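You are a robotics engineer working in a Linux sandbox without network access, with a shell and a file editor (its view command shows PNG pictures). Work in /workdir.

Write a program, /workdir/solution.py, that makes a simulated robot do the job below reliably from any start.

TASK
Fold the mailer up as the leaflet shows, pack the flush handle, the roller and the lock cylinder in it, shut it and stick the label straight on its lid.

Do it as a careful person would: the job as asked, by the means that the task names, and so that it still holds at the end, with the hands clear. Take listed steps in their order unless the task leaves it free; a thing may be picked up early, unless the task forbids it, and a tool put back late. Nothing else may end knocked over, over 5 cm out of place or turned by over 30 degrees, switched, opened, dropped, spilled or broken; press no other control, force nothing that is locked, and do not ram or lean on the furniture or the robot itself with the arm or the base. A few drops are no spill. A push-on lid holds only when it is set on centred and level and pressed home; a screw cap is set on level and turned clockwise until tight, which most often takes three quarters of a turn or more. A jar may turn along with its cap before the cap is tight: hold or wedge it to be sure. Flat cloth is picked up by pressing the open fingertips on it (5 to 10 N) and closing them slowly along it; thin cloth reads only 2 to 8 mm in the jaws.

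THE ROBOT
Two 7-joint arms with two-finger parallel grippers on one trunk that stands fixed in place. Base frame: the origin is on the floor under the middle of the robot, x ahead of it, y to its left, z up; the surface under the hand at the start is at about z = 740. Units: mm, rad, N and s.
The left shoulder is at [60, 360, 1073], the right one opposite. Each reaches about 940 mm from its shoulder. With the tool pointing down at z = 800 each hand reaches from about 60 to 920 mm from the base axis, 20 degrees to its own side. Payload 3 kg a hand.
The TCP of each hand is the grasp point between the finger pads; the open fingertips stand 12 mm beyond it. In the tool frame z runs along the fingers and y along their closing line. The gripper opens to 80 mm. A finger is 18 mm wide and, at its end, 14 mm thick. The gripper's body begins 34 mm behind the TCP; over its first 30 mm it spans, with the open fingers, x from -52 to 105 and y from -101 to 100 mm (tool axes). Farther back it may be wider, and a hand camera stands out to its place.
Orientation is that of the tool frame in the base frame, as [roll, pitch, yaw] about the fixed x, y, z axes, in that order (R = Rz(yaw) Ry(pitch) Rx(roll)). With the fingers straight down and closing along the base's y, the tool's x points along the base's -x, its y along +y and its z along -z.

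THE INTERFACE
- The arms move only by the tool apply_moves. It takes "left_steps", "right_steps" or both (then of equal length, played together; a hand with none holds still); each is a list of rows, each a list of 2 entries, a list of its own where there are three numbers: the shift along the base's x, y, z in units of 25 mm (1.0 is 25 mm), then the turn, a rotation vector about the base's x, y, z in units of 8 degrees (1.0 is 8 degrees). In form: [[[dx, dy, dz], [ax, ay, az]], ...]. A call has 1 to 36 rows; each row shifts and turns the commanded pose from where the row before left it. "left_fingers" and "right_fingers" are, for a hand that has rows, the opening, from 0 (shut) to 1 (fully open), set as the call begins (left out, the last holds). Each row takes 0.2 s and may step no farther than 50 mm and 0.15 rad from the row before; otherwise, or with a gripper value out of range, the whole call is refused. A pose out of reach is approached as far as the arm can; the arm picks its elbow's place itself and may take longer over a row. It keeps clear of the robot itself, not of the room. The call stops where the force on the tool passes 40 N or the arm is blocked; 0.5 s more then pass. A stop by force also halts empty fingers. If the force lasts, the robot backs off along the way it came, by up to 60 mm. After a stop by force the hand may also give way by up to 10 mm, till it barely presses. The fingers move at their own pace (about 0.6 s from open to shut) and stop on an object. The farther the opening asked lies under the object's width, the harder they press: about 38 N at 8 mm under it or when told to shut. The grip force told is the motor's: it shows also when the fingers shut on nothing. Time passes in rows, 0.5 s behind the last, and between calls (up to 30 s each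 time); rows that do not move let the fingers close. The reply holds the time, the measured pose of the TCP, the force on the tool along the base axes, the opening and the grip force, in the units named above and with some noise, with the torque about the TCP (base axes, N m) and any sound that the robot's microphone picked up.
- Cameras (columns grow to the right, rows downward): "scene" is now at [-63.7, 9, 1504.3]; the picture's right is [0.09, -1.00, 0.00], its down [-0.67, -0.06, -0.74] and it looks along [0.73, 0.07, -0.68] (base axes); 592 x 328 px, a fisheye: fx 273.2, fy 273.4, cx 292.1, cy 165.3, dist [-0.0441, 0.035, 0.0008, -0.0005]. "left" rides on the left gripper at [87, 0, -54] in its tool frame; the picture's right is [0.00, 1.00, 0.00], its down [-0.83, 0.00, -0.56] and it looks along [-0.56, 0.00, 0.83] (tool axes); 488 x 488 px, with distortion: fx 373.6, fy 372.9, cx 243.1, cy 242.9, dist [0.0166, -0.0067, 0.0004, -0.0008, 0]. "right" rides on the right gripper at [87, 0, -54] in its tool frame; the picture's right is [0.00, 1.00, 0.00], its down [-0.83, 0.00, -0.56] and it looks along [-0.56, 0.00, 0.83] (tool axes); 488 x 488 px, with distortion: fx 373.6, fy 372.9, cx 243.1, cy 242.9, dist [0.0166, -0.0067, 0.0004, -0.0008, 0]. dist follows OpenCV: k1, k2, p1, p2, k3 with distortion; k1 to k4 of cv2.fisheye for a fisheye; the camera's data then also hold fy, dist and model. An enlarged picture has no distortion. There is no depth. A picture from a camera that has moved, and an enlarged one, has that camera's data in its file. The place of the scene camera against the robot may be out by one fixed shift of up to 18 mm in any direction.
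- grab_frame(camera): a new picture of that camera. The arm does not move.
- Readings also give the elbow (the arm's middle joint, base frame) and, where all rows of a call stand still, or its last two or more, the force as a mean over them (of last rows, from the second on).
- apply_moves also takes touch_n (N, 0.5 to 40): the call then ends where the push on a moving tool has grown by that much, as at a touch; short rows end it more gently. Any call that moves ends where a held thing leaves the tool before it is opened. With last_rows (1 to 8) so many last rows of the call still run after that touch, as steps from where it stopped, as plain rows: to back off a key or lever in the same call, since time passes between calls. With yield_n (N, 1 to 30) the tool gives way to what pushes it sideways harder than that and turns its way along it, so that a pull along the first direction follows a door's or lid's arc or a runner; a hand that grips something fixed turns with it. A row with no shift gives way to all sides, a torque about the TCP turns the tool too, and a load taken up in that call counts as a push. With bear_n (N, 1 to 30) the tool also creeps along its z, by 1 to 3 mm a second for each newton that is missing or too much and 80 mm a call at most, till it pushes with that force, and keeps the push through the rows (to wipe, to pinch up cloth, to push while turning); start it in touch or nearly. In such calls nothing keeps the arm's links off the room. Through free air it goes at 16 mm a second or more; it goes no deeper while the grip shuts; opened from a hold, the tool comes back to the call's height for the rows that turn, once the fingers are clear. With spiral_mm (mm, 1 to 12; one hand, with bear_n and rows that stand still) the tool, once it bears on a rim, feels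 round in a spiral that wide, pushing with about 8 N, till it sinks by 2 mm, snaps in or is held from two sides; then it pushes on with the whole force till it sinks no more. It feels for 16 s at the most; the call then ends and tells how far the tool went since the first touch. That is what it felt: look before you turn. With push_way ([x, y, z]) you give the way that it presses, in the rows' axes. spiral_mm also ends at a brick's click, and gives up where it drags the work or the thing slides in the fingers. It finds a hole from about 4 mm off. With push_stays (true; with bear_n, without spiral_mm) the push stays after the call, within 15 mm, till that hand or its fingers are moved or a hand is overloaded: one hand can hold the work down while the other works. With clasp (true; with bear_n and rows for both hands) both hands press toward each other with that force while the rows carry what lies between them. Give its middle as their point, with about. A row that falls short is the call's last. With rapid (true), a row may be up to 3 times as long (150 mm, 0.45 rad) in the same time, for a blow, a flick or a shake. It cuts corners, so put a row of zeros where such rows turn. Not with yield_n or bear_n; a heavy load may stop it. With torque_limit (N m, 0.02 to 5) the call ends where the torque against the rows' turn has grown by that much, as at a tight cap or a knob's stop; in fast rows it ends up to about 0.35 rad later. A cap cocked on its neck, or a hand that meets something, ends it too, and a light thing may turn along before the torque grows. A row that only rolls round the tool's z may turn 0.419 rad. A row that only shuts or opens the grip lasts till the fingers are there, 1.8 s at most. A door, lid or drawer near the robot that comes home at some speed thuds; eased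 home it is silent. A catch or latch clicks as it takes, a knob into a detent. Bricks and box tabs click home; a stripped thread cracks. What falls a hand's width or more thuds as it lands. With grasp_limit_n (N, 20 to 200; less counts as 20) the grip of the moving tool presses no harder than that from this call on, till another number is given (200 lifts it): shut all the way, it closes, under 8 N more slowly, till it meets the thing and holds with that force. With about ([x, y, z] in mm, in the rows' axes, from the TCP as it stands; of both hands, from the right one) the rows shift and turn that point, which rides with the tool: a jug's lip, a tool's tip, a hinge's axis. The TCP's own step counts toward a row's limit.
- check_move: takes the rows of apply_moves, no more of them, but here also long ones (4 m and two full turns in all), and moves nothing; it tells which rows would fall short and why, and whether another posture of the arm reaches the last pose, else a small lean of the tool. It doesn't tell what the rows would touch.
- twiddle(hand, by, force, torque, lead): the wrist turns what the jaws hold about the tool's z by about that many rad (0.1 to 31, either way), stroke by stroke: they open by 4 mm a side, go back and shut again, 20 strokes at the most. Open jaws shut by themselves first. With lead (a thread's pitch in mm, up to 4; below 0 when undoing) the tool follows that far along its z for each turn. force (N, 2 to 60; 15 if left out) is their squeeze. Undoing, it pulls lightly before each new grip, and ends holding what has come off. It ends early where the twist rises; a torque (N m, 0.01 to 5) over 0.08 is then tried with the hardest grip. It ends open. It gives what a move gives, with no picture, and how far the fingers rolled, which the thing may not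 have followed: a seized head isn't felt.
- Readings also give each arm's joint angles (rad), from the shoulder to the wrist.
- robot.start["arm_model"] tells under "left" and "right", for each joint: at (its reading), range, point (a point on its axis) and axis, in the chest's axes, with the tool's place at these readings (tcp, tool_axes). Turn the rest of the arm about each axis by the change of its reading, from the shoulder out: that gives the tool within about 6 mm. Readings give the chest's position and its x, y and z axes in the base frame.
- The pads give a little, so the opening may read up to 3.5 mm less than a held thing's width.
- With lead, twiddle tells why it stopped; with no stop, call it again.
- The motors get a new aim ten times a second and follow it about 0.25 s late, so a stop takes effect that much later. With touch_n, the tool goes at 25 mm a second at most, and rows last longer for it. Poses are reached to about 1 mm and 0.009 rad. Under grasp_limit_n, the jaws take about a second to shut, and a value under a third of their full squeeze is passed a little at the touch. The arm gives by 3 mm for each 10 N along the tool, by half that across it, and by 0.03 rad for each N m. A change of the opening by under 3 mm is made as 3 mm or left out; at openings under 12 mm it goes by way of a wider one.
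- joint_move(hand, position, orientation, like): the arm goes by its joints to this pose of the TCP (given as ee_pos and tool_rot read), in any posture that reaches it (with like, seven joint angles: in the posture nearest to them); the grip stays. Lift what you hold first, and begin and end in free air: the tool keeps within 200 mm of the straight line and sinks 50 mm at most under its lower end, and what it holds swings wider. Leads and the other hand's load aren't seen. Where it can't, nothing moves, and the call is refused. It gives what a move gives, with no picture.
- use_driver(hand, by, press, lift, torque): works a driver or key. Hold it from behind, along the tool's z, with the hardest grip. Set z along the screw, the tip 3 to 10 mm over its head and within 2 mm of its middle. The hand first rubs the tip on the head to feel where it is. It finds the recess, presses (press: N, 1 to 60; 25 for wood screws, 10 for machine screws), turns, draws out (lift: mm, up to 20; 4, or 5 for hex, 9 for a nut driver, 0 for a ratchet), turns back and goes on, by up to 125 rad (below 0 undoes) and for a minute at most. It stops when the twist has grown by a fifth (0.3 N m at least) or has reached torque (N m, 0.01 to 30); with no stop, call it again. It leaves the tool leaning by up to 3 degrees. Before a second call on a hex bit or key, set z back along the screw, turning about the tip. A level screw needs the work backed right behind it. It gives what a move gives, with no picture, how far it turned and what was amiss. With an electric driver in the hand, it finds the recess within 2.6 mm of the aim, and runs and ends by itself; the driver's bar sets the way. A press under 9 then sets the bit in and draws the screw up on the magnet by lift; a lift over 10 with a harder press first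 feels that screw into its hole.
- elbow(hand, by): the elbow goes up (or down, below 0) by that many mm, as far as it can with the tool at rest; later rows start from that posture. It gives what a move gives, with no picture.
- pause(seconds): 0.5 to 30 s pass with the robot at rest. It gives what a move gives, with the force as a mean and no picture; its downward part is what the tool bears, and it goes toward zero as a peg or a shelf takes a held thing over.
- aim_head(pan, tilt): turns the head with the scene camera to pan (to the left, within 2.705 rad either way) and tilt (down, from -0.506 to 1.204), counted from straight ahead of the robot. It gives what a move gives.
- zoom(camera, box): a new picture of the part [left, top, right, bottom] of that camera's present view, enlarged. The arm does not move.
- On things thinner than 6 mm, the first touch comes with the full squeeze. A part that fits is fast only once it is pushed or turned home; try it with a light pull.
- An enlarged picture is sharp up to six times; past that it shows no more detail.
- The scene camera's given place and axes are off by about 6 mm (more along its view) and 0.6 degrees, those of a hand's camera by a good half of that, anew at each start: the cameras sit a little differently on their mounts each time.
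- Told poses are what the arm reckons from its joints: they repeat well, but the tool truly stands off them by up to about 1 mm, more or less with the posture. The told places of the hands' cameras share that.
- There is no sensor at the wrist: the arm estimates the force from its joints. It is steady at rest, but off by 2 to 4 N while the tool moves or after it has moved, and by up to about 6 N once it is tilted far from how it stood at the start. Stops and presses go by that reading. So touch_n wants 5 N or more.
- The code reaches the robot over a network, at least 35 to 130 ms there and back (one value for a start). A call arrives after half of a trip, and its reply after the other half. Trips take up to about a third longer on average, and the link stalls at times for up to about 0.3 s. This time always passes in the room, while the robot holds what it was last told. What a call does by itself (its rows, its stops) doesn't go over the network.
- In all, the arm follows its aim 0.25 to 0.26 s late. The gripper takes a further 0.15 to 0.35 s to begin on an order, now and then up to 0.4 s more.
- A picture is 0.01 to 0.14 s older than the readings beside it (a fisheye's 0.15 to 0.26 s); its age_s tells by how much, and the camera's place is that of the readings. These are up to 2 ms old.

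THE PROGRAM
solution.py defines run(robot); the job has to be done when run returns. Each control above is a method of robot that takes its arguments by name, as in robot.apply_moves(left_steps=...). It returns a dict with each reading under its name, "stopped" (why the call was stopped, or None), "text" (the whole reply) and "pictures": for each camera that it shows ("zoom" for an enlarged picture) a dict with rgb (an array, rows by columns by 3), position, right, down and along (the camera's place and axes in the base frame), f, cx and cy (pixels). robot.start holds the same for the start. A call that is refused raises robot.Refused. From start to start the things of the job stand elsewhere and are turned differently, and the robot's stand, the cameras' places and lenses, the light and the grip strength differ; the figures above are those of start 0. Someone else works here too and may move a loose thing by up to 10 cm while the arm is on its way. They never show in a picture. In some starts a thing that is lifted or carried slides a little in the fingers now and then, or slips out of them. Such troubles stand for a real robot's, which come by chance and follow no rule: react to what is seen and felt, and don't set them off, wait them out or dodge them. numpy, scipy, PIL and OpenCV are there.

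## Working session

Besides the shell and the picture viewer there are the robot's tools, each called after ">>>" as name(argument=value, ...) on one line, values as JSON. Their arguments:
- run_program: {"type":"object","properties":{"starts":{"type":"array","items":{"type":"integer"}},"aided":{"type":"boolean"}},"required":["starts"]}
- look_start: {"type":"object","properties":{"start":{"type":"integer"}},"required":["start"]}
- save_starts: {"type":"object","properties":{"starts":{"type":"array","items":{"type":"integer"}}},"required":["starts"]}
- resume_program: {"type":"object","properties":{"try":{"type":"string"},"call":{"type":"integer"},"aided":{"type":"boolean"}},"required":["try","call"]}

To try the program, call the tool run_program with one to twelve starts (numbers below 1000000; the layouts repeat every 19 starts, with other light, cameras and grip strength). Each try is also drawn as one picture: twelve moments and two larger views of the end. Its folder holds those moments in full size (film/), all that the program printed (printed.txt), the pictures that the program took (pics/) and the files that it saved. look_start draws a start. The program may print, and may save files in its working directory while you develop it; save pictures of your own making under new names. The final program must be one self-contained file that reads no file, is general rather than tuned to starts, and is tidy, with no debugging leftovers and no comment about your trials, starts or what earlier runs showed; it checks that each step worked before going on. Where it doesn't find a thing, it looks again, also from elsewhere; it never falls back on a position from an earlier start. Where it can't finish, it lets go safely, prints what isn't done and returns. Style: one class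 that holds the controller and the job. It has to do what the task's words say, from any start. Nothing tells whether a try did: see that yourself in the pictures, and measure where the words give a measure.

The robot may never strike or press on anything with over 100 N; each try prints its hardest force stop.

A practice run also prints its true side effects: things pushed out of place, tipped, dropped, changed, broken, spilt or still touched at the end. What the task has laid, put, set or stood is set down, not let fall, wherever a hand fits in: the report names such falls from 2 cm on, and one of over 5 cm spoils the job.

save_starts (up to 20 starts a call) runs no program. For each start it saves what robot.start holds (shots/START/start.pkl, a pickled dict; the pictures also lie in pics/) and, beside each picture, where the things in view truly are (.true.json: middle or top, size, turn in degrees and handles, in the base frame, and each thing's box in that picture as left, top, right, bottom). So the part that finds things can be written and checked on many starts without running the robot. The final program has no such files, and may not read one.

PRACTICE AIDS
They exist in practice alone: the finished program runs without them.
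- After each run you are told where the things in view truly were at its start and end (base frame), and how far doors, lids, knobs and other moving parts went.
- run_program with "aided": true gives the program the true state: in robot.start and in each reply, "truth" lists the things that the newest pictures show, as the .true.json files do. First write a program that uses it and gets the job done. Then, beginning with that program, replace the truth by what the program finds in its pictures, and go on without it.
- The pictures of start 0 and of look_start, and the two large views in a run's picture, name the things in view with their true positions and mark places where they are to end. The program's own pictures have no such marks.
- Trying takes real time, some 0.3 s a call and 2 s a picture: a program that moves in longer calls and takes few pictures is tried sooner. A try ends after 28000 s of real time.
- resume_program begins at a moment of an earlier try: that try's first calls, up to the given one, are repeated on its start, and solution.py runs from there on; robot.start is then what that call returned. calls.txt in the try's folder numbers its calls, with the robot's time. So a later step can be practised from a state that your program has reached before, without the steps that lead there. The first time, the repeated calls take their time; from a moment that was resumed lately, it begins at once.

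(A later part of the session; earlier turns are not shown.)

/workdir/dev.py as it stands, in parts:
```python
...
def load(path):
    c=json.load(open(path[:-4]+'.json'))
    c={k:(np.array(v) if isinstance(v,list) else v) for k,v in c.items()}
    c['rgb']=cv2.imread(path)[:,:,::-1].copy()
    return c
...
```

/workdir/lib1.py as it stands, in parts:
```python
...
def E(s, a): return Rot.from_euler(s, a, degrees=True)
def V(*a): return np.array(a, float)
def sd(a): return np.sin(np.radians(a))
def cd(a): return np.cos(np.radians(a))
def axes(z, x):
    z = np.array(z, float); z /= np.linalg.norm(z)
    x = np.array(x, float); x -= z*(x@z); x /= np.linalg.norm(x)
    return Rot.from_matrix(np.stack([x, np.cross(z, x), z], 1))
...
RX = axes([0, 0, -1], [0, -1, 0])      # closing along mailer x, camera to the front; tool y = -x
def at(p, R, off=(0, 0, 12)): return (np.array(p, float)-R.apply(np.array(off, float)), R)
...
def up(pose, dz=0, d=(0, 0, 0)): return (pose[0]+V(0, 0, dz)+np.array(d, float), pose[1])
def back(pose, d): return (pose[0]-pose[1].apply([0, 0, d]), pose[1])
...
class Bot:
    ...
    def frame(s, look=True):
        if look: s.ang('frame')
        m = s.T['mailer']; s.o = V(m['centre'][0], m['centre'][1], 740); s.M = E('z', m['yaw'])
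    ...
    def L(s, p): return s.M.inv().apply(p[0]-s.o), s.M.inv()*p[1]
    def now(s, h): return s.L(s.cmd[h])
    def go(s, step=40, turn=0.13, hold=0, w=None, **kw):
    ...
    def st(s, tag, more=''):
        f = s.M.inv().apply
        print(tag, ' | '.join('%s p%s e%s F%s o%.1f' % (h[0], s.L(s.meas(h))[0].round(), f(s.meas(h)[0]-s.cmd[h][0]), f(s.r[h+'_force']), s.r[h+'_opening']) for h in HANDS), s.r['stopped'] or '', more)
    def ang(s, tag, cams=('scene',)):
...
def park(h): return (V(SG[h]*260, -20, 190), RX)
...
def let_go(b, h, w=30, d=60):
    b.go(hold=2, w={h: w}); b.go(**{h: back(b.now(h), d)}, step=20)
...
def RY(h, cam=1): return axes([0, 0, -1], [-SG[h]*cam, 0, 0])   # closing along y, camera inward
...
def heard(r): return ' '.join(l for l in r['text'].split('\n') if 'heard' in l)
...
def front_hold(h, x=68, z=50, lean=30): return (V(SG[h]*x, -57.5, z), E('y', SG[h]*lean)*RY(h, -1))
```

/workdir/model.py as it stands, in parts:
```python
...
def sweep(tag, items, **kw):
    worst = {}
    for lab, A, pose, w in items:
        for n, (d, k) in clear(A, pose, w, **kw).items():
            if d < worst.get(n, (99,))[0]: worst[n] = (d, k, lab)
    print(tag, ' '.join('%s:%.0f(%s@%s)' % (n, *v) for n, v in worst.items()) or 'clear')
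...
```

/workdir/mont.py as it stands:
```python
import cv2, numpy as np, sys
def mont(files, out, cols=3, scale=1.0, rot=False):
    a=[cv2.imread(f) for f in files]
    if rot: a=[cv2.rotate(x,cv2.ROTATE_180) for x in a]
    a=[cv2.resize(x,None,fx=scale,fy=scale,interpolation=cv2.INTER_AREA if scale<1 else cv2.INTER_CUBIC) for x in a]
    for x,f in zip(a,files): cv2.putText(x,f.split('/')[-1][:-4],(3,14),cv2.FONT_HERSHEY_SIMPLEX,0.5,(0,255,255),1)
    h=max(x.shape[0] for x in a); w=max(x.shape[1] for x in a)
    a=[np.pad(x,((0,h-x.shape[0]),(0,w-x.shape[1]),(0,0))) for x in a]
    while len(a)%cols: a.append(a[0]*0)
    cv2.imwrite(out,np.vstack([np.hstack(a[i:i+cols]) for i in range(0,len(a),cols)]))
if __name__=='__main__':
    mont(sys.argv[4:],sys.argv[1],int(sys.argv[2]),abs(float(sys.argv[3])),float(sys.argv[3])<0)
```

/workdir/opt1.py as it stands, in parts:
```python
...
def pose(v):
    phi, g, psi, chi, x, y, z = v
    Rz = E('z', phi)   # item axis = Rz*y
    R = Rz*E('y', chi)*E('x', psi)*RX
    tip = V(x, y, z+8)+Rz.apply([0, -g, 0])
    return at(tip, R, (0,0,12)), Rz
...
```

```bash
cd /workdir && ls runs/063_start10/pics | grep png; python3 mont.py v/a.png 3 0.9 runs/063_start10/pics/*left.png; python3 - <<'E'
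import json,glob
import numpy as np
d=json.load(open(glob.glob(f'shots/0/pics/*scene.true.json')[0])); print(list(d.keys()))
for n in ('flush handle','roller','lock cylinder'):
    S=set()
    for i in range(19):
        d=json.load(open(glob.glob(f'shots/{i}/pics/*scene.true.json')[0]))
        for t in d['things']:
            if t['name']==n: S.add((tuple(t['size']),t['tilt'],tuple(t['foot_top_z'])))
    print(n,S)
E
```

```text
259_scene.png
261_left.png
263_left.png
265_left.png
['time_s', 'things']
flush handle {((110.0, 32.0, 17.0), 0, (740.0, 757.0))}
roller {((90.0, 31.0, 17.0), 0, (740.0, 757.0))}
lock cylinder {((60.0, 32.0, 17.0), 8, (737.0, 758.0))}
```

View /workdir/v/a.png

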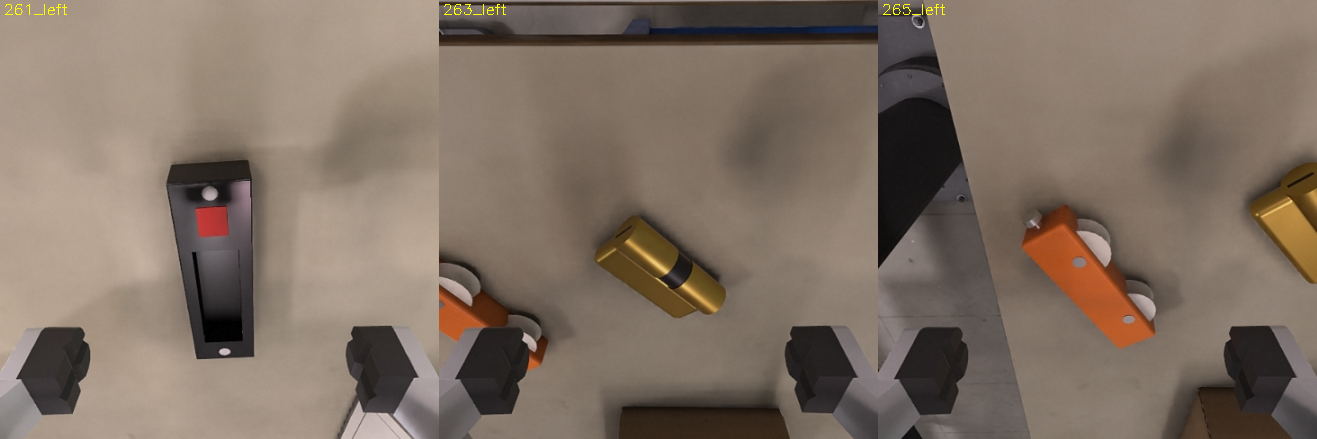

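```bash
cd /workdir && cat >> lib1.py <<'E'
HL = V(0, 56.5, 60.5)
def on_lid(lam, pose):
    R = E('x', 90+lam); return (HL+R.apply(pose[0]), R*pose[1])
def tuck_pose(h, lam, tau, x=35, r=36, beta=20):
    s = SG[h]; u = V(0, cd(tau), sd(tau)); e = V(s, 0, 0)
    return on_lid(lam, (V(s*x, 109.5, 0)+r*u, axes(-(cd(beta)*u+sd(beta)*e), -sd(beta)*u+cd(beta)*e)))
def wing_pose(h, lam, a, T=55, r=40, y=58, yaw=0):
    s = SG[h]; k = np.clip((a-(90-T)-0)/(90+T-10-(90-T)), 0, 1)
    R = E('z', s*yaw)*E('y', s*T)*RX
    # upper tip corner touches until the wing is square to the fingers, then the lower one
    side = 14*(1-2*np.clip((a-(180-T-15))/25, 0, 1))
    return on_lid(lam, at((s*(97+r*cd(a)+1.5*sd(a)), y, r*sd(a)-1.5*cd(a)), R, (0, s*side, 12)))
E
cat > t1.py <<'E'
from model import *
def box(**k):
    A = dict(front=90, back=90)
    for S in 'LR': A.update({S+'outer': 90, S+'top': 90, S+'inner': 90, S+'fe': 90, S+'be': 90})
    A.update(k); return A
if __name__ == '__main__':
    sweep('tuck', [((l, t), box(lid=l, tuck=t), tuck_pose('left', l, t), 3) for l, t in ((0, 0), (-40, 50), (-85, 100), (-90, 112), (-95, 118), (-55, 68))], skip=('tuck',), thr=15)
    for lam in (-55, -35, 0):
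      for T, yaw in ((55, 0), (45, 0), (55, -20), (45, -20), (65, 0)):
        sweep('wing %d %d %d' % (lam, T, yaw), [(a, box(lid=lam, tuck=68, Lwing=max(a, 0)), wing_pose('left', lam, a, T, yaw=yaw), 0) for a in range(-15, 151, 15)], skip=('Lwing',), thr=15)
E
python3 t1.py
```

```text
tuck tuck:7(body@(-55, 68)) lid:8(body@(-95, 118)) back:8(body@(-95, 118))
wing -55 55 0 Louter:12(cam@150) Ltop:12(cam@150) Linner:13(cam@150)
wing -55 45 0 lid:14(f+0@120)
wing -55 55 -20 table:-3(body2@-15) Louter:-0(cam@105) Ltop:-0(cam@105) Lfe:7(cam@105) Linner:4(cam@105) lid:15(f+0@105)
wing -55 45 -20 table:11(body@-15) Louter:9(cam@105) Ltop:8(cam@120) Lfe:13(cam@105) Linner:8(cam@120) lid:14(f+0@120)
wing -55 65 0 table:2(body2@-15) Louter:6(cam@150) Ltop:6(cam@150) Linner:11(cam@150)
wing -35 55 0 Lfe:-1(cam@150) Louter:-9(cam@150) Ltop:-9(cam@150) Linner:-5(cam@150) front:12(cam@135)
wing -35 45 0 lid:14(f+0@120) Lfe:-0(cam@150) Louter:-4(cam@150) Ltop:-6(cam@150) Linner:-6(cam@150) front:12(cam@150)
wing -35 55 -20 table:4(cam@-15) Louter:-12(cam@120) Lfe:-12(cam@120) Ltop:-15(cam@120) Linner:-15(cam@120) front:-2(cam@120) lid:15(f+0@105)
wing -35 45 -20 table:11(cam@-15) Louter:-14(cam@105) Lfe:-12(cam@120) Ltop:-15(cam@120) Linner:-15(cam@120) front:-3(cam@120) lid:14(f+0@120)
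wing -35 65 0 table:10(cam@-15) Lfe:-1(cam@150) Louter:-7(cam@150) Ltop:-7(cam@150) Linner:-2(cam@150) Lbe:13(cam@150)
wing 0 55 0 table:8(cam@-15) base:6(cam@135) Lfe:-10(cam@150) Louter:-12(cam@150) Ltop:-3(brk@150) Linner:-9(cam@150) Lbe:1(cam@150)
wing 0 45 0 table:8(cam@-15) base:6(cam@135) lid:14(f+0@120) Lfe:-15(cam@150) Louter:-12(cam@150) Ltop:-11(brk@150) Linner:-14(cam@150) Lbe:7(cam@150) front:8(brk@150)
wing 0 55 -20 table:-14(cam@-15) base:-10(cam@120) Louter:-14(cam@120) Lfe:-15(cam@120) Linner:-15(cam@120) Lbe:-0(cam@120) lid:15(f+0@105) front:5(brk@135) Ltop:-13(brk@150)
wing 0 45 -20 table:-12(cam@-15) base:-10(cam@120) Louter:-14(cam@105) Lfe:-15(cam@120) Linner:-15(cam@120) Lbe:1(cam@120) front:3(wrist@150) Ltop:-13(brk@135) lid:14(f+0@120)
wing 0 65 0 table:9(cam@-15) base:5(cam@135) Lfe:-4(cam@150) Louter:-7(cam@150) Linner:-2(cam@150) Lbe:2(cam@150) Ltop:6(brk@150)
```

```bash
cd /workdir && cat >> lib1.py <<'E'
def fold_tuck(b, h, lam=-92, tau=115):
    def P(l, t): return tuck_pose(h, l, t)
    b.go(**{h: back(P(0, 0), 50)}, w={h: 40}); b.go(**{h: P(0, 0)}, step=20); b.go(hold=2, w={h: 0}); b.st('tuck')
    for k in range(3):
        b.go(**{h: [P(lam*f, tau*f) for f in np.linspace(k/3, (k+1)/3, 5)[1:]]}); b.st('t'); b.ang('t', ('scene', h))
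    b.go(hold=50)
    b.go(**{h: [P(lam+38*f, tau-47*f) for f in np.linspace(0, 1, 5)[1:]]}, hold=1); b.st('ret')
    let_go(b, h, 30, 60); b.ang('rest', ('scene', h))
def fold_wing(b, h, lam, top=150):
    s = SG[h]
    def P(a, r=40): return wing_pose(h, lam, a, 45, r, yaw=10)
    b.go(**{h: [back(P(-12, 70), 80), back(P(-12, 70), 10), P(-12, 42)]}, w={h: 0}, step=20); b.st('under')
    for a0, a1 in ((0, 40), (50, 90), (100, top)):
        b.go(**{h: [P(a) for a in np.linspace(a0, a1, 6)]}, step=8); b.st('w'); b.ang('w')
    b.go(hold=50)
    b.go(**{h: [P(a) for a in np.linspace(top, 75, 6)[1:]]}); b.go(**{h: back(b.now(h), 70)}); b.ang('rest')
E
cat > exp.py <<'E'
def main(b):
    b.o = V(493, -66, 740); b.M = E('z', -92)
    b.go(left=(V(-140, -8, 150), E('y', -20)*RX)); b.go(left=(V(-140, 20, 260), E('y', -20)*RY('left', -1)))
    fold_tuck(b, 'left')
    lam = b.T['mailer lid']['now']
    b.go(left=up(b.now('left'), 10, (-120, 0, 0)))
    fold_wing(b, 'left', lam)
E
cat lib1.py exp.py > solution.py
```

```text
(no output)
```

>>> resume_program(try="062_start10", call=207, aided=true)

```text
start 10: the program ran to its end; ended at 443 s after 34 calls; force stops 0; side effects: sp box front is still touched; picture: runs/064_start10/film.png
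truly, at the start (base frame, mm): mailer middle [531.0, -124.0, 741.0], turned -86.0 degrees; flush handle middle [750.0, 133.0, 748.0], turned 94.0 degrees; mailer inside top [535.0, -124.0, 743.0], turned -86.0 degrees; roller middle [375.0, 151.0, 748.0], turned 123.0 degrees; lock cylinder middle [467.0, 181.0, 747.0], turned -46.0 degrees; label middle [656.0, -441.0, 815.0], turned -95.0 degrees; mailer right outer wall middle [541.0, -262.0, 741.0], turned to -0.0 degrees (shut 90.0, open 0.0); mailer right front ear middle [456.0, -259.0, 741.0], turned to -0.0 degrees (shut 90.0, open 0.0); mailer right wall top middle [543.0, -295.0, 741.0], turned to 0.0 degrees (shut 90.0, open 0.0); mailer front wall middle [446.0, -130.0, 741.0], turned to 0.0 degrees (shut 90.0, open 0.0); mailer right inner wall middle [545.0, -327.0, 741.0], turned to 0.0 degrees (shut 90.0, open 0.0); mailer right back ear middle [625.0, -248.0, 741.0], turned to 0.0 degrees (shut 90.0, open 0.0); mailer back wall middle [617.0, -118.0, 741.0], turned to -0.0 degrees (shut 90.0, open 0.0); mailer right lid wing middle [710.0, -231.0, 741.0], turned to 0.0 degrees (shut 90.0, open 0.0); mailer lid middle [701.0, -113.0, 741.0], turned to -0.0 degrees (shut 90.0, open 0.0); mailer left front ear middle [438.0, 0.0, 741.0], turned to -0.0 degrees (shut 90.0, open 0.0)
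truly, at the end (base frame, mm): mailer middle [493.0, -66.0, 742.0], turned -92.0 degrees; mailer inside top [497.0, -66.0, 743.0], turned -92.0 degrees; roller middle [372.0, 156.0, 748.0], turned 122.0 degrees; lock cylinder middle [467.0, 181.0, 747.0], turned -46.0 degrees; label middle [656.0, -441.0, 815.0], turned -95.0 degrees; mailer right inner wall middle [488.0, -168.0, 772.0], turned to 92.6 degrees (shut 90.0, open 0.0); mailer right wall top middle [488.0, -171.0, 801.0], turned to 86.7 degrees (shut 90.0, open 0.0); mailer front wall middle [436.0, -64.0, 771.0], turned to 89.9 degrees (shut 90.0, open 0.0); mailer right outer wall middle [488.0, -175.0, 771.0], turned to 89.5 degrees (shut 90.0, open 0.0); mailer left lid wing middle [587.0, 27.0, 851.0], turned to 88.4 degrees (shut 90.0, open 0.0); mailer back wall middle [549.0, -69.0, 771.0], turned to 89.9 degrees (shut 90.0, open 0.0); mailer left wall top middle [497.0, 39.0, 801.0], turned to 88.7 degrees (shut 90.0, open 0.0); mailer right lid wing middle [590.0, -189.0, 833.0], turned to 1.0 degrees (shut 90.0, open 0.0); mailer lid middle [594.0, -71.0, 832.0], turned to -55.2 degrees (shut 90.0, open 0.0); mailer tuck flap middle [634.0, -73.0, 889.0], turned to 67.3 degrees (shut 90.0, open 0.0); folded blue work t-shirt middle [558.0, 480.0, 769.0], turned -89.0 degrees
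truly, parts that move: mailer right outer wall turns from 90 (shut) to 0 (open) degrees: -0 at the start, -0 to 89.5 on the way, 89.5 at the end; mailer right front ear turns from 90 (shut) to 0 (open) degrees: -0 at the start, -0 to 89.5 on the way, 89.5 at the end; mailer right wall top turns from 90 (shut) to 0 (open) degrees: 0 at the start, 0 to 86.9 on the way, 86.7 at the end; mailer front wall turns from 90 (shut) to 0 (open) degrees: 0 at the start, 0 to 90.7 on the way, 89.9 at the end; mailer right inner wall turns from 90 (shut) to 0 (open) degrees: 0 at the start, 0 to 92.6 on the way, 92.6 at the end; mailer right back ear turns from 90 (shut) to 0 (open) degrees: 0 at the start, 0 to 89.5 on the way, 89.5 at the end; mailer back wall turns from 90 (shut) to 0 (open) degrees: -0 at the start, -0 to 90.4 on the way, 89.9 at the end; mailer right lid wing turns from 90 (shut) to 0 (open) degrees: 0 at the start, 0 to 1.1 on the way, 1 at the end
tuck l p[-35.  57. 206.] e[ 0.1  0.5 -0.1] F[-1.4 -1.4 -0.6] o2.5 | r p[ 68. -57.  49.] e[0. 0. 0.] F[0.3 2.8 0.7] o2.8  
t l p[-34. 108. 194.] e[0.9 0.5 3.8] F[ 0.2 -2.9  9. ] o2.8 | r p[ 68. -57.  50.] e[0.1 0.6 1.2] F[-0.6  4.2  2.9] o2.8  
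  [8] t: tuck=32 front=89 Router=90 lid=-19 back=84 Lfe=90 Linner=90 Ltop=89 Louter=90 Rfe=90 Rinner=92 Rtop=87 Rbe=89 @[1. 0. 2.] yaw-1.0 tilt1
t l p[-34. 145. 151.] e[0.5 2.1 3.7] F[-0.5  0.2  5.7] o2.8 | r p[ 68. -58.  50.] e[ 0.  -0.1  0.3] F[-1.   1.5  2.7] o2.8  
  [11] t: tuck=74 lid=-55 back=87 @[0. 0. 2.] yaw+0.0 tilt0
t l p[-36. 153.  92.] e[-0.6  1.5  2. ] F[-1.4 -2.   2.5] o2.8 | r p[ 69. -58.  49.] e[ 0.2 -0.3  0.1] F[-0.3  0.6  0.8] o2.8  
  [14] t: tuck=114 lid=-89 back=88 @[ 0. -1.  2.] yaw+0.0 tilt0
ret l p[-35. 137. 159.] e[ 0.2  0.4 -0.5] F[-0.2 -1.8  1. ] o2.5 | r p[ 68. -57.  49.] e[-0.   0.1 -0.2] F[-0.9  1.8 -1.6] o2.8  
  [21] rest: tuck=67 back=90 lid=-54 @[ 0. -1.  2.] yaw+0.0 tilt0
under l p[-156.  114.   87.] e[-0.3  1.  -0.6] F[ 0.3 -0.2 -0.3] o0.0 | r p[ 69. -57.  49.] e[ 0.3  0.1 -0.3] F[-1.1  1.1 -0.6] o2.8  
w l p[-148.   92.  115.] e[-1.2  0.2 -0.6] F[-2.9  2.9 -0.9] o0.0 | r p[ 70. -57.  50.] e[1.5 0.3 0.3] F[ 2.3  0.5 -0.2] o2.8  
  [25] w: Lwing=19 front=91 lid=-40 @[2.9 2.1 4. ] yaw-2.0 tilt1
w l p[-117.   83.  127.] e[-0.3  0.1 -0.5] F[-0.6 -1.   1. ] o0.0 | r p[ 69. -57.  50.] e[0.9 0.4 0.3] F[ 1.8 -0.1  1. ] o2.8  
  [27] w: Lwing=79 lid=-48 @[2.9 2.1 2. ] yaw-2.0 tilt1
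w l p[-62.  80. 126.] e[-0.4  0.7 -0.4] F[-2.9 -0.5 -0.6] o0.0 | r p[ 69. -57.  49.] e[0.7 0.1 0.1] F[ 1.3  1.  -1.5] o2.8  
  [29] w: Lwing=148 lid=-52 @[2.  1.1 2. ] yaw-2.0 tilt0
  [34] rest: Lwing=88 lid=-55 @[0. 0. 2.] yaw+0.0 tilt0
```

```bash
cd /workdir
cat >> lib1.py <<'E'
def pick(b, name, lengthwise=False, g=0, tip=5):
    t = b.T[name]; a = V(cd(t['yaw']), sd(t['yaw']), 0)
    x = np.cross(a, [0, 0, 1]) if lengthwise else a
    if x@V(-1, 1, 0) < 0: x = -x
    G = b.L(at(V(t['centre'][0], t['centre'][1], 740+tip)+g*x, axes([0, 0, -1], x)))
    b.go(left=up(G, 170), w={'left': 80 if lengthwise else 56}); b.go(left=up(G, 25)); b.go(left=G, step=12); b.go(hold=3, w={'left': 0})
    b.go(left=up(G, 170)); b.st('picked')
def place(b, G, w):
    b.go(left=up(G, 150)); b.go(left=up(G, 20)); b.go(left=G, step=8, hold=1); b.st('place')
    b.go(hold=3, w={'left': w}); print(heard(b.r)); b.go(left=up(G, 150))
E
cat > exp.py <<'E'
def main(b):
    b.o = V(493, -66, 740); b.M = E('z', -92)
    b.T.update({'roller': dict(centre=[372, 156], yaw=122), 'lock cylinder': dict(centre=[467, 181], yaw=-46), 'flush handle': dict(centre=[750, 133], yaw=94)})
    let_go(b, 'right', 24, 70); b.go(right=park('right'), left=up(b.now('left'), 60, (-60, 0, 0)))
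    pick(b, 'roller'); place(b, at((54, 4, 19), RX), 38)
    pick(b, 'lock cylinder', True, tip=4); place(b, at((0, -28, 19), RX), 68)
    pick(b, 'flush handle', g=20); place(b, at((-48, 7, 26), E('x', 13)*RY('left', -1)), 38)
    b.ang('packed', ('left',))
    for n in ('roller', 'lock cylinder', 'flush handle'): print(n, b.M.inv().apply(V(*b.T[n]['centre'])-b.o), b.T[n].get('yaw'), b.T[n].get('tilt'))
E
cat lib1.py exp.py > solution.py; tail -1 runs/064_start10/calls.txt
```

```text
241 442.8 s grab_frame
```

>>> resume_program(try="064_start10", call=241, aided=true)

```text
start 10: the program ran to its end; ended at 498 s after 32 calls; force stops 0; side effects: sp pull is still touched; sp box left dust is still touched; picture: runs/065_start10/film.png
truly, at the start (base frame, mm): mailer middle [531.0, -124.0, 741.0], turned -86.0 degrees; flush handle middle [750.0, 133.0, 748.0], turned 94.0 degrees; mailer inside top [535.0, -124.0, 743.0], turned -86.0 degrees; roller middle [375.0, 151.0, 748.0], turned 123.0 degrees; lock cylinder middle [467.0, 181.0, 747.0], turned -46.0 degrees; label middle [656.0, -441.0, 815.0], turned -95.0 degrees; mailer right outer wall middle [541.0, -262.0, 741.0], turned to -0.0 degrees (shut 90.0, open 0.0); mailer right front ear middle [456.0, -259.0, 741.0], turned to -0.0 degrees (shut 90.0, open 0.0); mailer right wall top middle [543.0, -295.0, 741.0], turned to 0.0 degrees (shut 90.0, open 0.0); mailer front wall middle [446.0, -130.0, 741.0], turned to 0.0 degrees (shut 90.0, open 0.0); mailer right inner wall middle [545.0, -327.0, 741.0], turned to 0.0 degrees (shut 90.0, open 0.0); mailer right back ear middle [625.0, -248.0, 741.0], turned to 0.0 degrees (shut 90.0, open 0.0); mailer back wall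 middle [617.0, -118.0, 741.0], turned to -0.0 degrees (shut 90.0, open 0.0); mailer right lid wing middle [710.0, -231.0, 741.0], turned to 0.0 degrees (shut 90.0, open 0.0); mailer lid middle [701.0, -113.0, 741.0], turned to -0.0 degrees (shut 90.0, open 0.0); mailer left front ear middle [438.0, 0.0, 741.0], turned to -0.0 degrees (shut 90.0, open 0.0)
truly, at the end (base frame, mm): mailer middle [289.0, -124.0, 742.0], turned -88.0 degrees; flush handle middle [498.0, -41.0, 786.0], turned 88.0 degrees; mailer inside top [293.0, -124.0, 744.0], turned -88.0 degrees; roller middle [298.0, -177.0, 752.0], turned -177.0 degrees; lock cylinder middle [265.0, -125.0, 751.0], turned -88.0 degrees; label middle [656.0, -441.0, 815.0], turned -95.0 degrees; mailer tuck flap middle [461.0, -119.0, 756.0], turned to 66.9 degrees (shut 90.0, open 0.0); mailer lid middle [393.0, -121.0, 771.0], turned to -121.0 degrees (shut 90.0, open 0.0); mailer back wall middle [346.0, -122.0, 771.0], turned to 88.8 degrees (shut 90.0, open 0.0); mailer right lid wing middle [397.0, -239.0, 771.0], turned to 1.0 degrees (shut 90.0, open 0.0); mailer left wall top middle [286.0, -18.0, 801.0], turned to 87.8 degrees (shut 90.0, open 0.0); mailer left inner wall middle [286.0, -22.0, 772.0], turned to 91.5 degrees (shut 90.0, open 0.0); mailer left outer wall middle [286.0, -15.0, 772.0], turned to 89.5 degrees (shut 90.0, open 0.0); mailer right wall top middle [292.0, -229.0, 802.0], turned to 85.8 degrees (shut 90.0, open 0.0); mailer left front ear middle [255.0, -19.0, 771.0], turned to 89.5 degrees (shut 90.0, open 0.0); mailer right inner wall middle [292.0, -225.0, 773.0], turned to 93.5 degrees (shut 90.0, open 0.0)
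truly, parts that move: mailer right outer wall turns from 90 (shut) to 0 (open) degrees: -0 at the start, -0 to 89.5 on the way, 89.5 at the end; mailer right front ear turns from 90 (shut) to 0 (open) degrees: -0 at the start, -0 to -0 on the way, -0 at the end; mailer right wall top turns from 90 (shut) to 0 (open) degrees: 0 at the start, 0 to 85.8 on the way, 85.8 at the end; mailer front wall turns from 90 (shut) to 0 (open) degrees: 0 at the start, 0 to 90.7 on the way, 89.9 at the end; mailer right inner wall turns from 90 (shut) to 0 (open) degrees: 0 at the start, 0 to 93.5 on the way, 93.5 at the end; mailer right back ear turns from 90 (shut) to 0 (open) degrees: 0 at the start, 0 to 0 on the way, 0 at the end; mailer back wall turns from 90 (shut) to 0 (open) degrees: -0 at the start, -0 to 91.3 on the way, 88.8 at the end; mailer right lid wing turns from 90 (shut) to 0 (open) degrees: 0 at the start, 0 to 1 on the way, 1 at the end
picked l p[-218. -128.  186.] e[-0.3  0.3 -0.7] F[-0.8 -2.1  0.4] o22.6 | r p[260. -19. 190.] e[-0.1  0.7  0.1] F[-0.2  0.1 -0.6] o23.9  
place l p[54.  4. 30.] e[-0.4  0.5 -0.5] F[ 0.7 -2.5 -0.8] o22.6 | r p[260. -20. 190.] e[-0.3  0.3  0.3] F[-0.9 -1.2 -0.5] o23.9  

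picked l p[-246.  -35.  186.] e[ 0.4 -0.3 -0.4] F[-1.1 -0.6 -1.9] o59.8 | r p[260. -20. 190.] e[-0.4  0.4  0.1] F[-0.1  0.1 -1.7] o23.9  
place l p[  0. -27.  32.] e[0.2 0.7 0.9] F[-1.7 -2.1  3.3] o59.8 | r p[260. -20. 190.] e[-0.2  0.3  0.3] F[0.8 0.1 0. ] o23.9  

picked l p[-229.  247.  187.] e[-1.1 -0.5  0.2] F[-1.3 -1.4 -0.3] o31.6 | r p[260. -20. 190.] e[-0.4  0.4  0.2] F[1.8 0.7 0.7] o23.9  
call 31 l p[-45.   3.  53.] e[ 2.8 -1.3 15.6] F[-4.9 -1.3 38.6] o31.6 | r p[260. -20. 190.] e[-0.2 -0.1  0.5] F[ 0.9 -0.3 -0.5] o23.9  
ABORT
  [32] end: tuck=67 lid=-121 back=89 Ltop=88 Linner=92 Louter=90 Rtop=86 Lfe=90 Router=90 Rinner=94 @[  65.1 -201.9    2. ] yaw+4.0 tilt1
```

```bash
cd /workdir
cat >> lib1.py <<'E'
def pick(b, name, lengthwise=False, g=0, tip=5):
    t = b.T[name]; a = V(cd(t['yaw']), sd(t['yaw']), 0)
    x = np.cross(a, [0, 0, 1]) if lengthwise else a
    if x@V(-1, 1, 0) < 0: x = -x
    G = b.L(at(V(t['centre'][0], t['centre'][1], 740+tip)+g*x, axes([0, 0, -1], x)))
    b.go(left=up(G, 215), w={'left': 80 if lengthwise else 56}); b.go(left=up(G, 25)); b.go(left=G, step=12); b.go(hold=3, w={'left': 0})
    b.go(left=up(G, 215))
def place(b, G, w):
    b.go(left=up(G, 200)); b.go(left=up(G, 20)); b.go(left=G, step=8, hold=1); b.st('place')
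    b.go(hold=3, w={'left': w}); print(heard(b.r)); b.go(left=up(G, 200))
def lid_pt(lam, Y, Z, x=0): return HL+E('x', 90+lam).apply([x, Y, Z])
def pitched(h, pitch, lean=0): return E('x', pitch)*E('y', SG[h]*lean)*RY(h, -1)
def raise_lid(b, h, lam, top=5, x=45):
    s = SG[h]; R = pitched(h, -30, 12); f = R.apply([0, 1, 0])[1] < 0
    def P(l, off=0):
        ins = 8 if l < -30 else 0
        return at(lid_pt(l, 109.5-8+ins, -1.5-off, s*x), R, (0, 14 if f else -14, 12-ins))
    b.go(**{h: back(P(lam, 14), 80)}, w={h: 0}); b.go(**{h: P(lam, 14)}, step=20); b.st('behind')
    b.go(**{h: [P(l) for l in np.linspace(lam, top, 12)]}, step=10, hold=40); b.st('up'); b.ang('up')
    b.go(**{h: [P(l) for l in np.linspace(top, top-32, 4)[1:]]}); b.go(**{h: back(b.now(h), 70)}); b.ang('rest')
def straddle(h, lam, tau, w, r=36, x=20, lo=-40):
    Y, Z = 109.5+r*cd(tau)+1.5*sd(tau), r*sd(tau)-1.5*cd(tau)
    R = pitched(h, max(lo, lam+np.degrees(np.arcsin((Z+1.5)/w))-90)); f = R.apply([0, 1, 0])[1] < 0
    return at(lid_pt(lam, Y, Z, SG[h]*x), R, (0, w/2 if f else -w/2, 12))
def shut(b, h, lam, tau):
    def P(*a, **k): return straddle(h, *a, **k)
    C = ('scene', OTHER[h])
    b.go(**{h: back(P(lam, tau-10, 66), 60)}, w={h: 66}); b.go(**{h: P(lam, tau-10, 66)}, step=20)
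    b.go(**{h: [P(lam+(12-lam)*f, tau+(100-tau)*f, 66) for f in np.linspace(0, 1, 7)]}, step=8, hold=1); b.st('grip'); b.ang('grip', C)
    b.go(**{h: [P(l, 100, 66) for l in np.linspace(12, 30, 5)[1:]]}, step=8, hold=1); b.st('30'); b.ang('30', C)
    b.go(**{h: [P(l, 100, 66) for l in np.linspace(30, 50, 5)[1:]]}, step=8, hold=1); b.st('50'); b.ang('50', C)
    b.strict = False
    b.go(**{h: P(50, 112, 58.5)}, w={h: 58.5}, hold=3); b.st('sq'); b.ang('sq', C)
    b.go(**{h: [P(l, 112, 58.5) for l in np.linspace(50, 60, 4)[1:]]}, step=8, hold=1); b.st('60'); b.ang('60', C)
    b.go(**{h: [P(l, 112, 58.5) for l in np.linspace(60, 67, 3)[1:]]}, step=8, hold=1); b.st('67'); b.ang('67', C)
E
cat > exp.py <<'E'
def main(b):
    b.o = V(493, -66, 740); b.M = E('z', -92)
    b.T.update({'roller': dict(centre=[372, 156], yaw=122), 'lock cylinder': dict(centre=[467, 181], yaw=-46), 'flush handle': dict(centre=[750, 133], yaw=94)})
    let_go(b, 'right', 24, 70); b.go(right=park('right'), left=up(b.now('left'), 60, (-60, 0, 0)))
    pick(b, 'roller'); place(b, at((54, 4, 19), RX), 34)
    pick(b, 'lock cylinder', True, tip=4); place(b, at((0, -28, 19), RX), 68)
    pick(b, 'flush handle', g=20); place(b, at((-48, 7, 26), E('x', 13)*RY('left', -1)), 38)
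    b.ang('packed', ('left', 'scene'))
    for n in ('roller', 'lock cylinder', 'flush handle'): print(n, b.M.inv().apply(V(*b.T[n]['centre'])-b.o), b.T[n].get('yaw'), b.T[n].get('tilt'))
    b.frame(False); lam = b.T['mailer lid']['now']
    G = front_hold('left', 45, 52, 0)
    b.go(left=back(G, 75), w={'left': 24}); b.go(left=G, step=20); b.go(hold=2, w={'left': 0})
    fold_wing(b, 'right', lam)
    b.go(right=up(b.now('right'), 100))
    raise_lid(b, 'right', lam)
    let_go(b, 'left', 24, 70); b.go(left=[up(b.now('left'), 0, (0, -40, 0)), (V(-260, -20, 120), E('z', -90)*RY('left', 1)*E('y', 0))][:1]+[(V(-230, -20, 110), RY('left', -1))])
    b.frame(); 
    shut(b, 'right', b.T['mailer lid']['now'], b.T['mailer tuck flap']['now'])
E
cat lib1.py exp.py > solution.py
```

```text
(no output)
```

>>> resume_program(try="064_start10", call=241, aided=true)

```text
start 10: the program ran to its end; ended at 572 s after 83 calls; force stops 0; side effects: sp box lid is still touched; sp box flap is still touched; picture: runs/066_start10/film.png
truly, at the start (base frame, mm): mailer middle [531.0, -124.0, 741.0], turned -86.0 degrees; flush handle middle [750.0, 133.0, 748.0], turned 94.0 degrees; mailer inside top [535.0, -124.0, 743.0], turned -86.0 degrees; roller middle [375.0, 151.0, 748.0], turned 123.0 degrees; lock cylinder middle [467.0, 181.0, 747.0], turned -46.0 degrees; label middle [656.0, -441.0, 815.0], turned -95.0 degrees; mailer right outer wall middle [541.0, -262.0, 741.0], turned to -0.0 degrees (shut 90.0, open 0.0); mailer right front ear middle [456.0, -259.0, 741.0], turned to -0.0 degrees (shut 90.0, open 0.0); mailer right wall top middle [543.0, -295.0, 741.0], turned to 0.0 degrees (shut 90.0, open 0.0); mailer front wall middle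 [446.0, -130.0, 741.0], turned to 0.0 degrees (shut 90.0, open 0.0); mailer right inner wall middle [545.0, -327.0, 741.0], turned to 0.0 degrees (shut 90.0, open 0.0); mailer right back ear middle [625.0, -248.0, 741.0], turned to 0.0 degrees (shut 90.0, open 0.0); mailer back wall middle [617.0, -118.0, 741.0], turned to -0.0 degrees (shut 90.0, open 0.0); mailer right lid wing middle [710.0, -231.0, 741.0], turned to 0.0 degrees (shut 90.0, open 0.0); mailer lid middle [701.0, -113.0, 741.0], turned to -0.0 degrees (shut 90.0, open 0.0); mailer left front ear middle [438.0, 0.0, 741.0], turned to -0.0 degrees (shut 90.0, open 0.0)
truly, at the end (base frame, mm): mailer middle [496.0, -66.0, 741.0], turned -92.0 degrees; label middle [656.0, -441.0, 815.0], turned -95.0 degrees; mailer tuck flap middle [447.0, -64.0, 815.0], turned to 104.7 degrees (shut 90.0, open 0.0); mailer lid middle [500.0, -66.0, 821.0], turned to 66.9 degrees (shut 90.0, open 0.0); mailer front wall middle [440.0, -63.0, 771.0], turned to 90.6 degrees (shut 90.0, open 0.0); mailer right lid wing middle [488.0, -163.0, 801.0], turned to 88.4 degrees (shut 90.0, open 0.0); mailer right wall top middle [492.0, -171.0, 801.0], turned to 86.0 degrees (shut 90.0, open 0.0); mailer right inner wall middle [492.0, -167.0, 772.0], turned to 93.3 degrees (shut 90.0, open 0.0); mailer right front ear middle [461.0, -170.0, 769.0], turned to 89.5 degrees (shut 90.0, open 0.0); mailer back wall middle [552.0, -68.0, 771.0], turned to 91.1 degrees (shut 90.0, open 0.0); mailer right outer wall middle [492.0, -174.0, 771.0], turned to 89.5 degrees (shut 90.0, open 0.0); mailer left lid wing middle [496.0, 32.0, 801.0], turned to 88.4 degrees (shut 90.0, open 0.0); mailer left wall top middle [500.0, 39.0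, 801.0], turned to 88.0 degrees (shut 90.0, open 0.0); mailer left outer wall middle [501.0, 43.0, 771.0], turned to 89.5 degrees (shut 90.0, open 0.0); folded blue work t-shirt middle [558.0, 480.0, 769.0], turned -89.0 degrees; folded blue work t-shirt middle [553.0, 482.0, 749.0], turned -91.0 degrees
truly, parts that move: mailer right outer wall turns from 90 (shut) to 0 (open) degrees: -0 at the start, -0 to 89.5 on the way, 89.5 at the end; mailer right front ear turns from 90 (shut) to 0 (open) degrees: -0 at the start, -0 to 89.5 on the way, 89.5 at the end; mailer right wall top turns from 90 (shut) to 0 (open) degrees: 0 at the start, 0 to 86.7 on the way, 86 at the end; mailer front wall turns from 90 (shut) to 0 (open) degrees: 0 at the start, 0 to 90.6 on the way, 90.6 at the end; mailer right inner wall turns from 90 (shut) to 0 (open) degrees: 0 at the start, 0 to 93.3 on the way, 93.3 at the end; mailer right back ear turns from 90 (shut) to 0 (open) degrees: 0 at the start, 0 to 89.5 on the way, 89.5 at the end; mailer back wall turns from 90 (shut) to 0 (open) degrees: -0 at the start, -0 to 91.3 on the way, 91.1 at the end; mailer right lid wing turns from 90 (shut) to 0 (open) degrees: 0 at the start, 0 to 148.5 on the way, 88.4 at the end
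lid=-55 Ltop=89 Rtop=87 Louter=90 Lfe=90 back=90 front=90 @[0. 0. 1.] yaw+0.0 tilt0
roller [53.   1.8 11. ] 180.0 0
lock cylinder [  0.9 -27.   10. ] -92.0 8
flush handle [-29.3   7.   11. ] 88.0 0
under l p[-45. -58.  50.] e[-0.3 -0.3 -1.6] F[-1.1 -2.   0.3] o2.8 | r p[156. 113.  86.] e[-0.3 -0.  -0.1] F[-0.8  0.4  0.1] o0.0  
w l p[-46. -58.  51.] e[-1.2 -0.  -1.1] F[-4.  -0.8  2.2] o2.8 | r p[149.  93. 114.] e[ 1.8 -0.   0. ] F[ 2.3  1.9 -2.2] o0.0  
  [41] w: Rwing=20 Rbe=90 Router=90 Rinner=93 @[-2.  -0.1  3. ] yaw+1.0 tilt1
w l p[-46. -58.  50.] e[-1.2 -0.  -1.6] F[-3.7 -0.1  1.9] o2.8 | r p[118.  85. 127.] e[1.1 0.  0.1] F[1.4 1.7 0.5] o0.0  
  [43] w: Rwing=81 @[-3.  -0.1  2. ] yaw+2.0 tilt0
w l p[-46. -58.  50.] e[-1.  -0.5 -1.6] F[-4.1 -0.9  1.7] o2.8 | r p[ 62.  81. 127.] e[ 0.1 -0.6  0.5] F[0.5 2.  2. ] o0.0  
  [45] w: Rwing=148 lid=-54 @[-2.  -1.1  1. ] yaw+1.0 tilt0
  [50] rest: Rwing=88 Rfe=90 @[ 0.1 -2.   1. ] yaw+0.0 tilt0
behind l p[-46. -58.  50.] e[-0.6 -0.8 -1.6] F[-1.3 -1.5  0.3] o2.8 | r p[ 46. 169. 106.] e[ 0.2 -0.1 -0.4] F[-0.6  1.   1.3] o0.0  
up l p[-46. -59.  50.] e[-0.7 -1.  -1.6] F[-1.9 -3.3 -1.4] o2.8 | r p[ 48.  68. 165.] e[ 0.6  0.7 -0.3] F[-0.1  3.4 -0.4] o0.0  
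  [56] up: tuck=59 lid=1 @[ 0.1 -3.   2. ] yaw+0.0 tilt0
  [59] rest: lid=-14 @[ 0.1 -3.   1. ] yaw+0.0 tilt0
  [63] frame: lid=-16 Lwing=86 @[ 0.1 -3.   1. ] yaw+0.0 tilt0
grip l p[-231.  -17.  109.] e[-0.9 -0.1 -1.1] F[ 0.  -0.6  0.9] o23.6 | r p[ 21.  33. 144.] e[ 0.9 -0.1  0.3] F[ 0.  -0.6  2. ] o66.0  
  [68] grip: tuck=100 lid=12 @[0. 0. 1.] yaw+0.0 tilt0
30 l p[-231.  -17.  109.] e[-0.8 -0.1 -1.1] F[ 0.3 -1.4  1.1] o23.6 | r p[ 21.   8. 130.] e[ 1.1 -0.6  0.2] F[-1.8 -1.6  1.2] o66.0  
  [71] 30:  @[-0.  1.  1.] yaw+0.0 tilt0
50 l p[-231.  -17.  109.] e[-0.9 -0.2 -1.1] F[ 0.  -0.7  2.1] o23.6 | r p[ 21. -13. 110.] e[ 1.  -0.4  0.9] F[-0.   0.1  1.8] o66.0  
  [74] 50: lid=49 Lwing=88 @[-0.  1.  1.] yaw+0.0 tilt0
sq l p[-231.  -17.  109.] e[-0.9 -0.2 -1.1] F[-0.2 -0.6  2.1] o23.6 | r p[ 21. -10. 108.] e[ 0.8 -0.1  0.5] F[ 1.  -2.1  3.1] o59.5  
  [77] sq: tuck=107 @[-0.1  4.   1. ] yaw+0.0 tilt0
60 l p[-231.  -17.  109.] e[-0.9 -0.1 -1.1] F[-0.2 -0.7  2. ] o23.6 | r p[ 20. -17.  96.] e[0.1 0.1 1. ] F[0.9 1.3 2.5] o59.5  
  [80] 60: tuck=104 lid=60 @[-1.2  6.   1. ] yaw+0.0 tilt0
67 l p[-231.  -17.  109.] e[-0.9 -0.1 -1. ] F[-0.5 -0.   1.6] o23.6 | r p[ 21. -21.  87.] e[0.6 0.3 0.6] F[ 2.2 -0.7  4.4] o58.9  
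  [83] 67: lid=67 @[-0.2  6.   1. ] yaw+0.0 tilt0
```

```bash
cd /workdir
cat > exp.py <<'E'
def main(b):
    b.o = V(496, -66, 740); b.M = E('z', -92); h = 'right'; C = ('scene', 'left'); b.strict = False
    def P(l, d=55, w=80, pitch=0):
        R = pitched(h, pitch); f = R.apply([0, 1, 0])[1] < 0
        return at(lid_pt(l, d, -1.5, 20), R, (0, -w/2 if f else w/2, 12))
    p = b.now(h); print(p[0], P(67, 55, 58.5, 18)[0])
    b.go(right=[P(68, 55, 80, 12), P(69, 55, 80, 0)], w={h: 80}, hold=2); b.st('open'); b.ang('open', C)
    for l in (75, 82, 88):
        b.go(right=P(l), step=4, hold=1); b.st('l', heard(b.r)); b.ang('l', C)
    b.go(right=[up(P(91), -1)], step=3, hold=3); b.st('91', heard(b.r)); b.ang('91', C)
    b.go(right=up(b.now(h), 60), step=10); b.ang('free', C)
    b.go(right=park(h)); b.robot.pause(seconds=20); b.ang('later', C)
E
cat lib1.py exp.py > solution.py; tail -1 runs/066_start10/calls.txt
```

```text
324 571.7 s grab_frame
```

>>> resume_program(try="066_start10", call=324, aided=true)

```text
start 10: the program ran to its end; ended at 605 s after 22 calls; force stops 0; side effects: none; picture: runs/067_start10/film.png
truly, at the start (base frame, mm): mailer middle [531.0, -124.0, 741.0], turned -86.0 degrees; flush handle middle [750.0, 133.0, 748.0], turned 94.0 degrees; mailer inside top [535.0, -124.0, 743.0], turned -86.0 degrees; roller middle [375.0, 151.0, 748.0], turned 123.0 degrees; lock cylinder middle [467.0, 181.0, 747.0], turned -46.0 degrees; label middle [656.0, -441.0, 815.0], turned -95.0 degrees; mailer right outer wall middle [541.0, -262.0, 741.0], turned to -0.0 degrees (shut 90.0, open 0.0); mailer right front ear middle [456.0, -259.0, 741.0], turned to -0.0 degrees (shut 90.0, open 0.0); mailer right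 wall top middle [543.0, -295.0, 741.0], turned to 0.0 degrees (shut 90.0, open 0.0); mailer front wall middle [446.0, -130.0, 741.0], turned to 0.0 degrees (shut 90.0, open 0.0); mailer right inner wall middle [545.0, -327.0, 741.0], turned to 0.0 degrees (shut 90.0, open 0.0); mailer right back ear middle [625.0, -248.0, 741.0], turned to 0.0 degrees (shut 90.0, open 0.0); mailer back wall middle [617.0, -118.0, 741.0], turned to -0.0 degrees (shut 90.0, open 0.0); mailer right lid wing middle [710.0, -231.0, 741.0], turned to 0.0 degrees (shut 90.0, open 0.0); mailer lid middle [701.0, -113.0, 741.0], turned to -0.0 degrees (shut 90.0, open 0.0); mailer left front ear middle [438.0, 0.0, 741.0], turned to -0.0 degrees (shut 90.0, open 0.0)
truly, at the end (base frame, mm): label middle [656.0, -441.0, 815.0], turned -95.0 degrees; mailer left wall top middle [494.0, 40.0, 801.0], turned to 88.0 degrees (shut 90.0, open 0.0); mailer left outer wall middle [494.0, 44.0, 771.0], turned to 89.5 degrees (shut 90.0, open 0.0); mailer left lid wing middle [493.0, 32.0, 777.0], turned to 88.9 degrees (shut 90.0, open 0.0); mailer right wall top middle [485.0, -170.0, 801.0], turned to 85.9 degrees (shut 90.0, open 0.0); mailer right outer wall middle [484.0, -173.0, 771.0], turned to 89.5 degrees (shut 90.0, open 0.0); mailer lid middle [489.0, -65.0, 799.0], turned to 90.4 degrees (shut 90.0, open 0.0); mailer front wall middle [432.0, -62.0, 771.0], turned to 89.2 degrees (shut 90.0, open 0.0); label feeder middle [694.0, -445.0, 777.0], turned -95.0 degrees; folded blue work t-shirt middle [558.0, 480.0, 769.0], turned -89.0 degrees; folded blue work t-shirt middle [553.0, 482.0, 749.0], turned -91.0 degrees
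truly, parts that move: mailer right outer wall turns from 90 (shut) to 0 (open) degrees: -0 at the start, -0 to 89.5 on the way, 89.5 at the end; mailer right front ear turns from 90 (shut) to 0 (open) degrees: -0 at the start, -0 to -0 on the way, -0 at the end; mailer right wall top turns from 90 (shut) to 0 (open) degrees: 0 at the start, 0 to 86.7 on the way, 85.9 at the end; mailer front wall turns from 90 (shut) to 0 (open) degrees: 0 at the start, 0 to 90.6 on the way, 89.2 at the end; mailer right inner wall turns from 90 (shut) to 0 (open) degrees: 0 at the start, 0 to 93.3 on the way, 93.3 at the end; mailer right back ear turns from 90 (shut) to 0 (open) degrees: 0 at the start, 0 to 89.5 on the way, 89.5 at the end; mailer back wall turns from 90 (shut) to 0 (open) degrees: -0 at the start, -0 to 91.3 on the way, 91.3 at the end; mailer right lid wing turns from 90 (shut) to 0 (open) degrees: 0 at the start, 0 to 148.5 on the way, 88.4 at the end
[ 20.7 -26.7  86.7] [ 20.  -25.1  85.7]
open l p[-231.  -23.  109.] e[-0.   0.1 -0.1] F[ 0.3 -0.6  1.4] o23.6 | r p[ 20. -35.  92.] e[ 0.2 -0.4 -1.2] F[ 0.7  0.1 -1.7] o79.7  
  [3] open: tuck=103 lid=69 front=90 Router=90 Lwing=88 Ltop=88 Louter=90 @[-0.8 -7.   1. ] yaw+0.0 tilt0
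l l p[-231.  -23.  109.] e[ 0.   0.  -0.1] F[ 0.3 -0.5  1.4] o23.6 | r p[ 20. -36.  89.] e[0.1 0.7 1.1] F[1.7 0.2 2.8] o79.7  
  [6] l:  @[-0.8 -7.   1. ] yaw+0.0 tilt0
l l p[-231.  -23.  109.] e[ 0.   0.  -0.1] F[ 0.3 -0.6  1.4] o23.6 | r p[ 20. -38.  82.] e[0.2 0.2 0.7] F[ 1.5 -1.   4.1] o79.7  
  [9] l: lid=79 tuck=99 @[-0.8 -7.   1. ] yaw+0.0 tilt0
l l p[-231.  -23.  109.] e[0. 0. 0.] F[ 0.3 -0.5  1.4] o23.6 | r p[ 20. -38.  77.] e[-0.1  0.1  1. ] F[1.1 0.7 4.7] o79.7  
  [12] l: lid=85 tuck=94 @[-0.8 -7.   1. ] yaw+0.0 tilt0
91 l p[-231.  -23.  109.] e[ 0.   0.  -0.1] F[ 0.3 -0.5  1.3] o23.6 | r p[ 20. -39.  73.] e[ 0.2 -0.   1.2] F[ 0.2 -0.4  3.8] o79.7  
  [15] 91: lid=90 tuck=89 @[-0.8 -7.   1. ] yaw+0.0 tilt0
  [18] free: Rtop=86 @[-0.8 -7.   1. ] yaw+0.0 tilt0
  [21] later:  @[-0.8 -7.   1. ] yaw+0.0 tilt0
```

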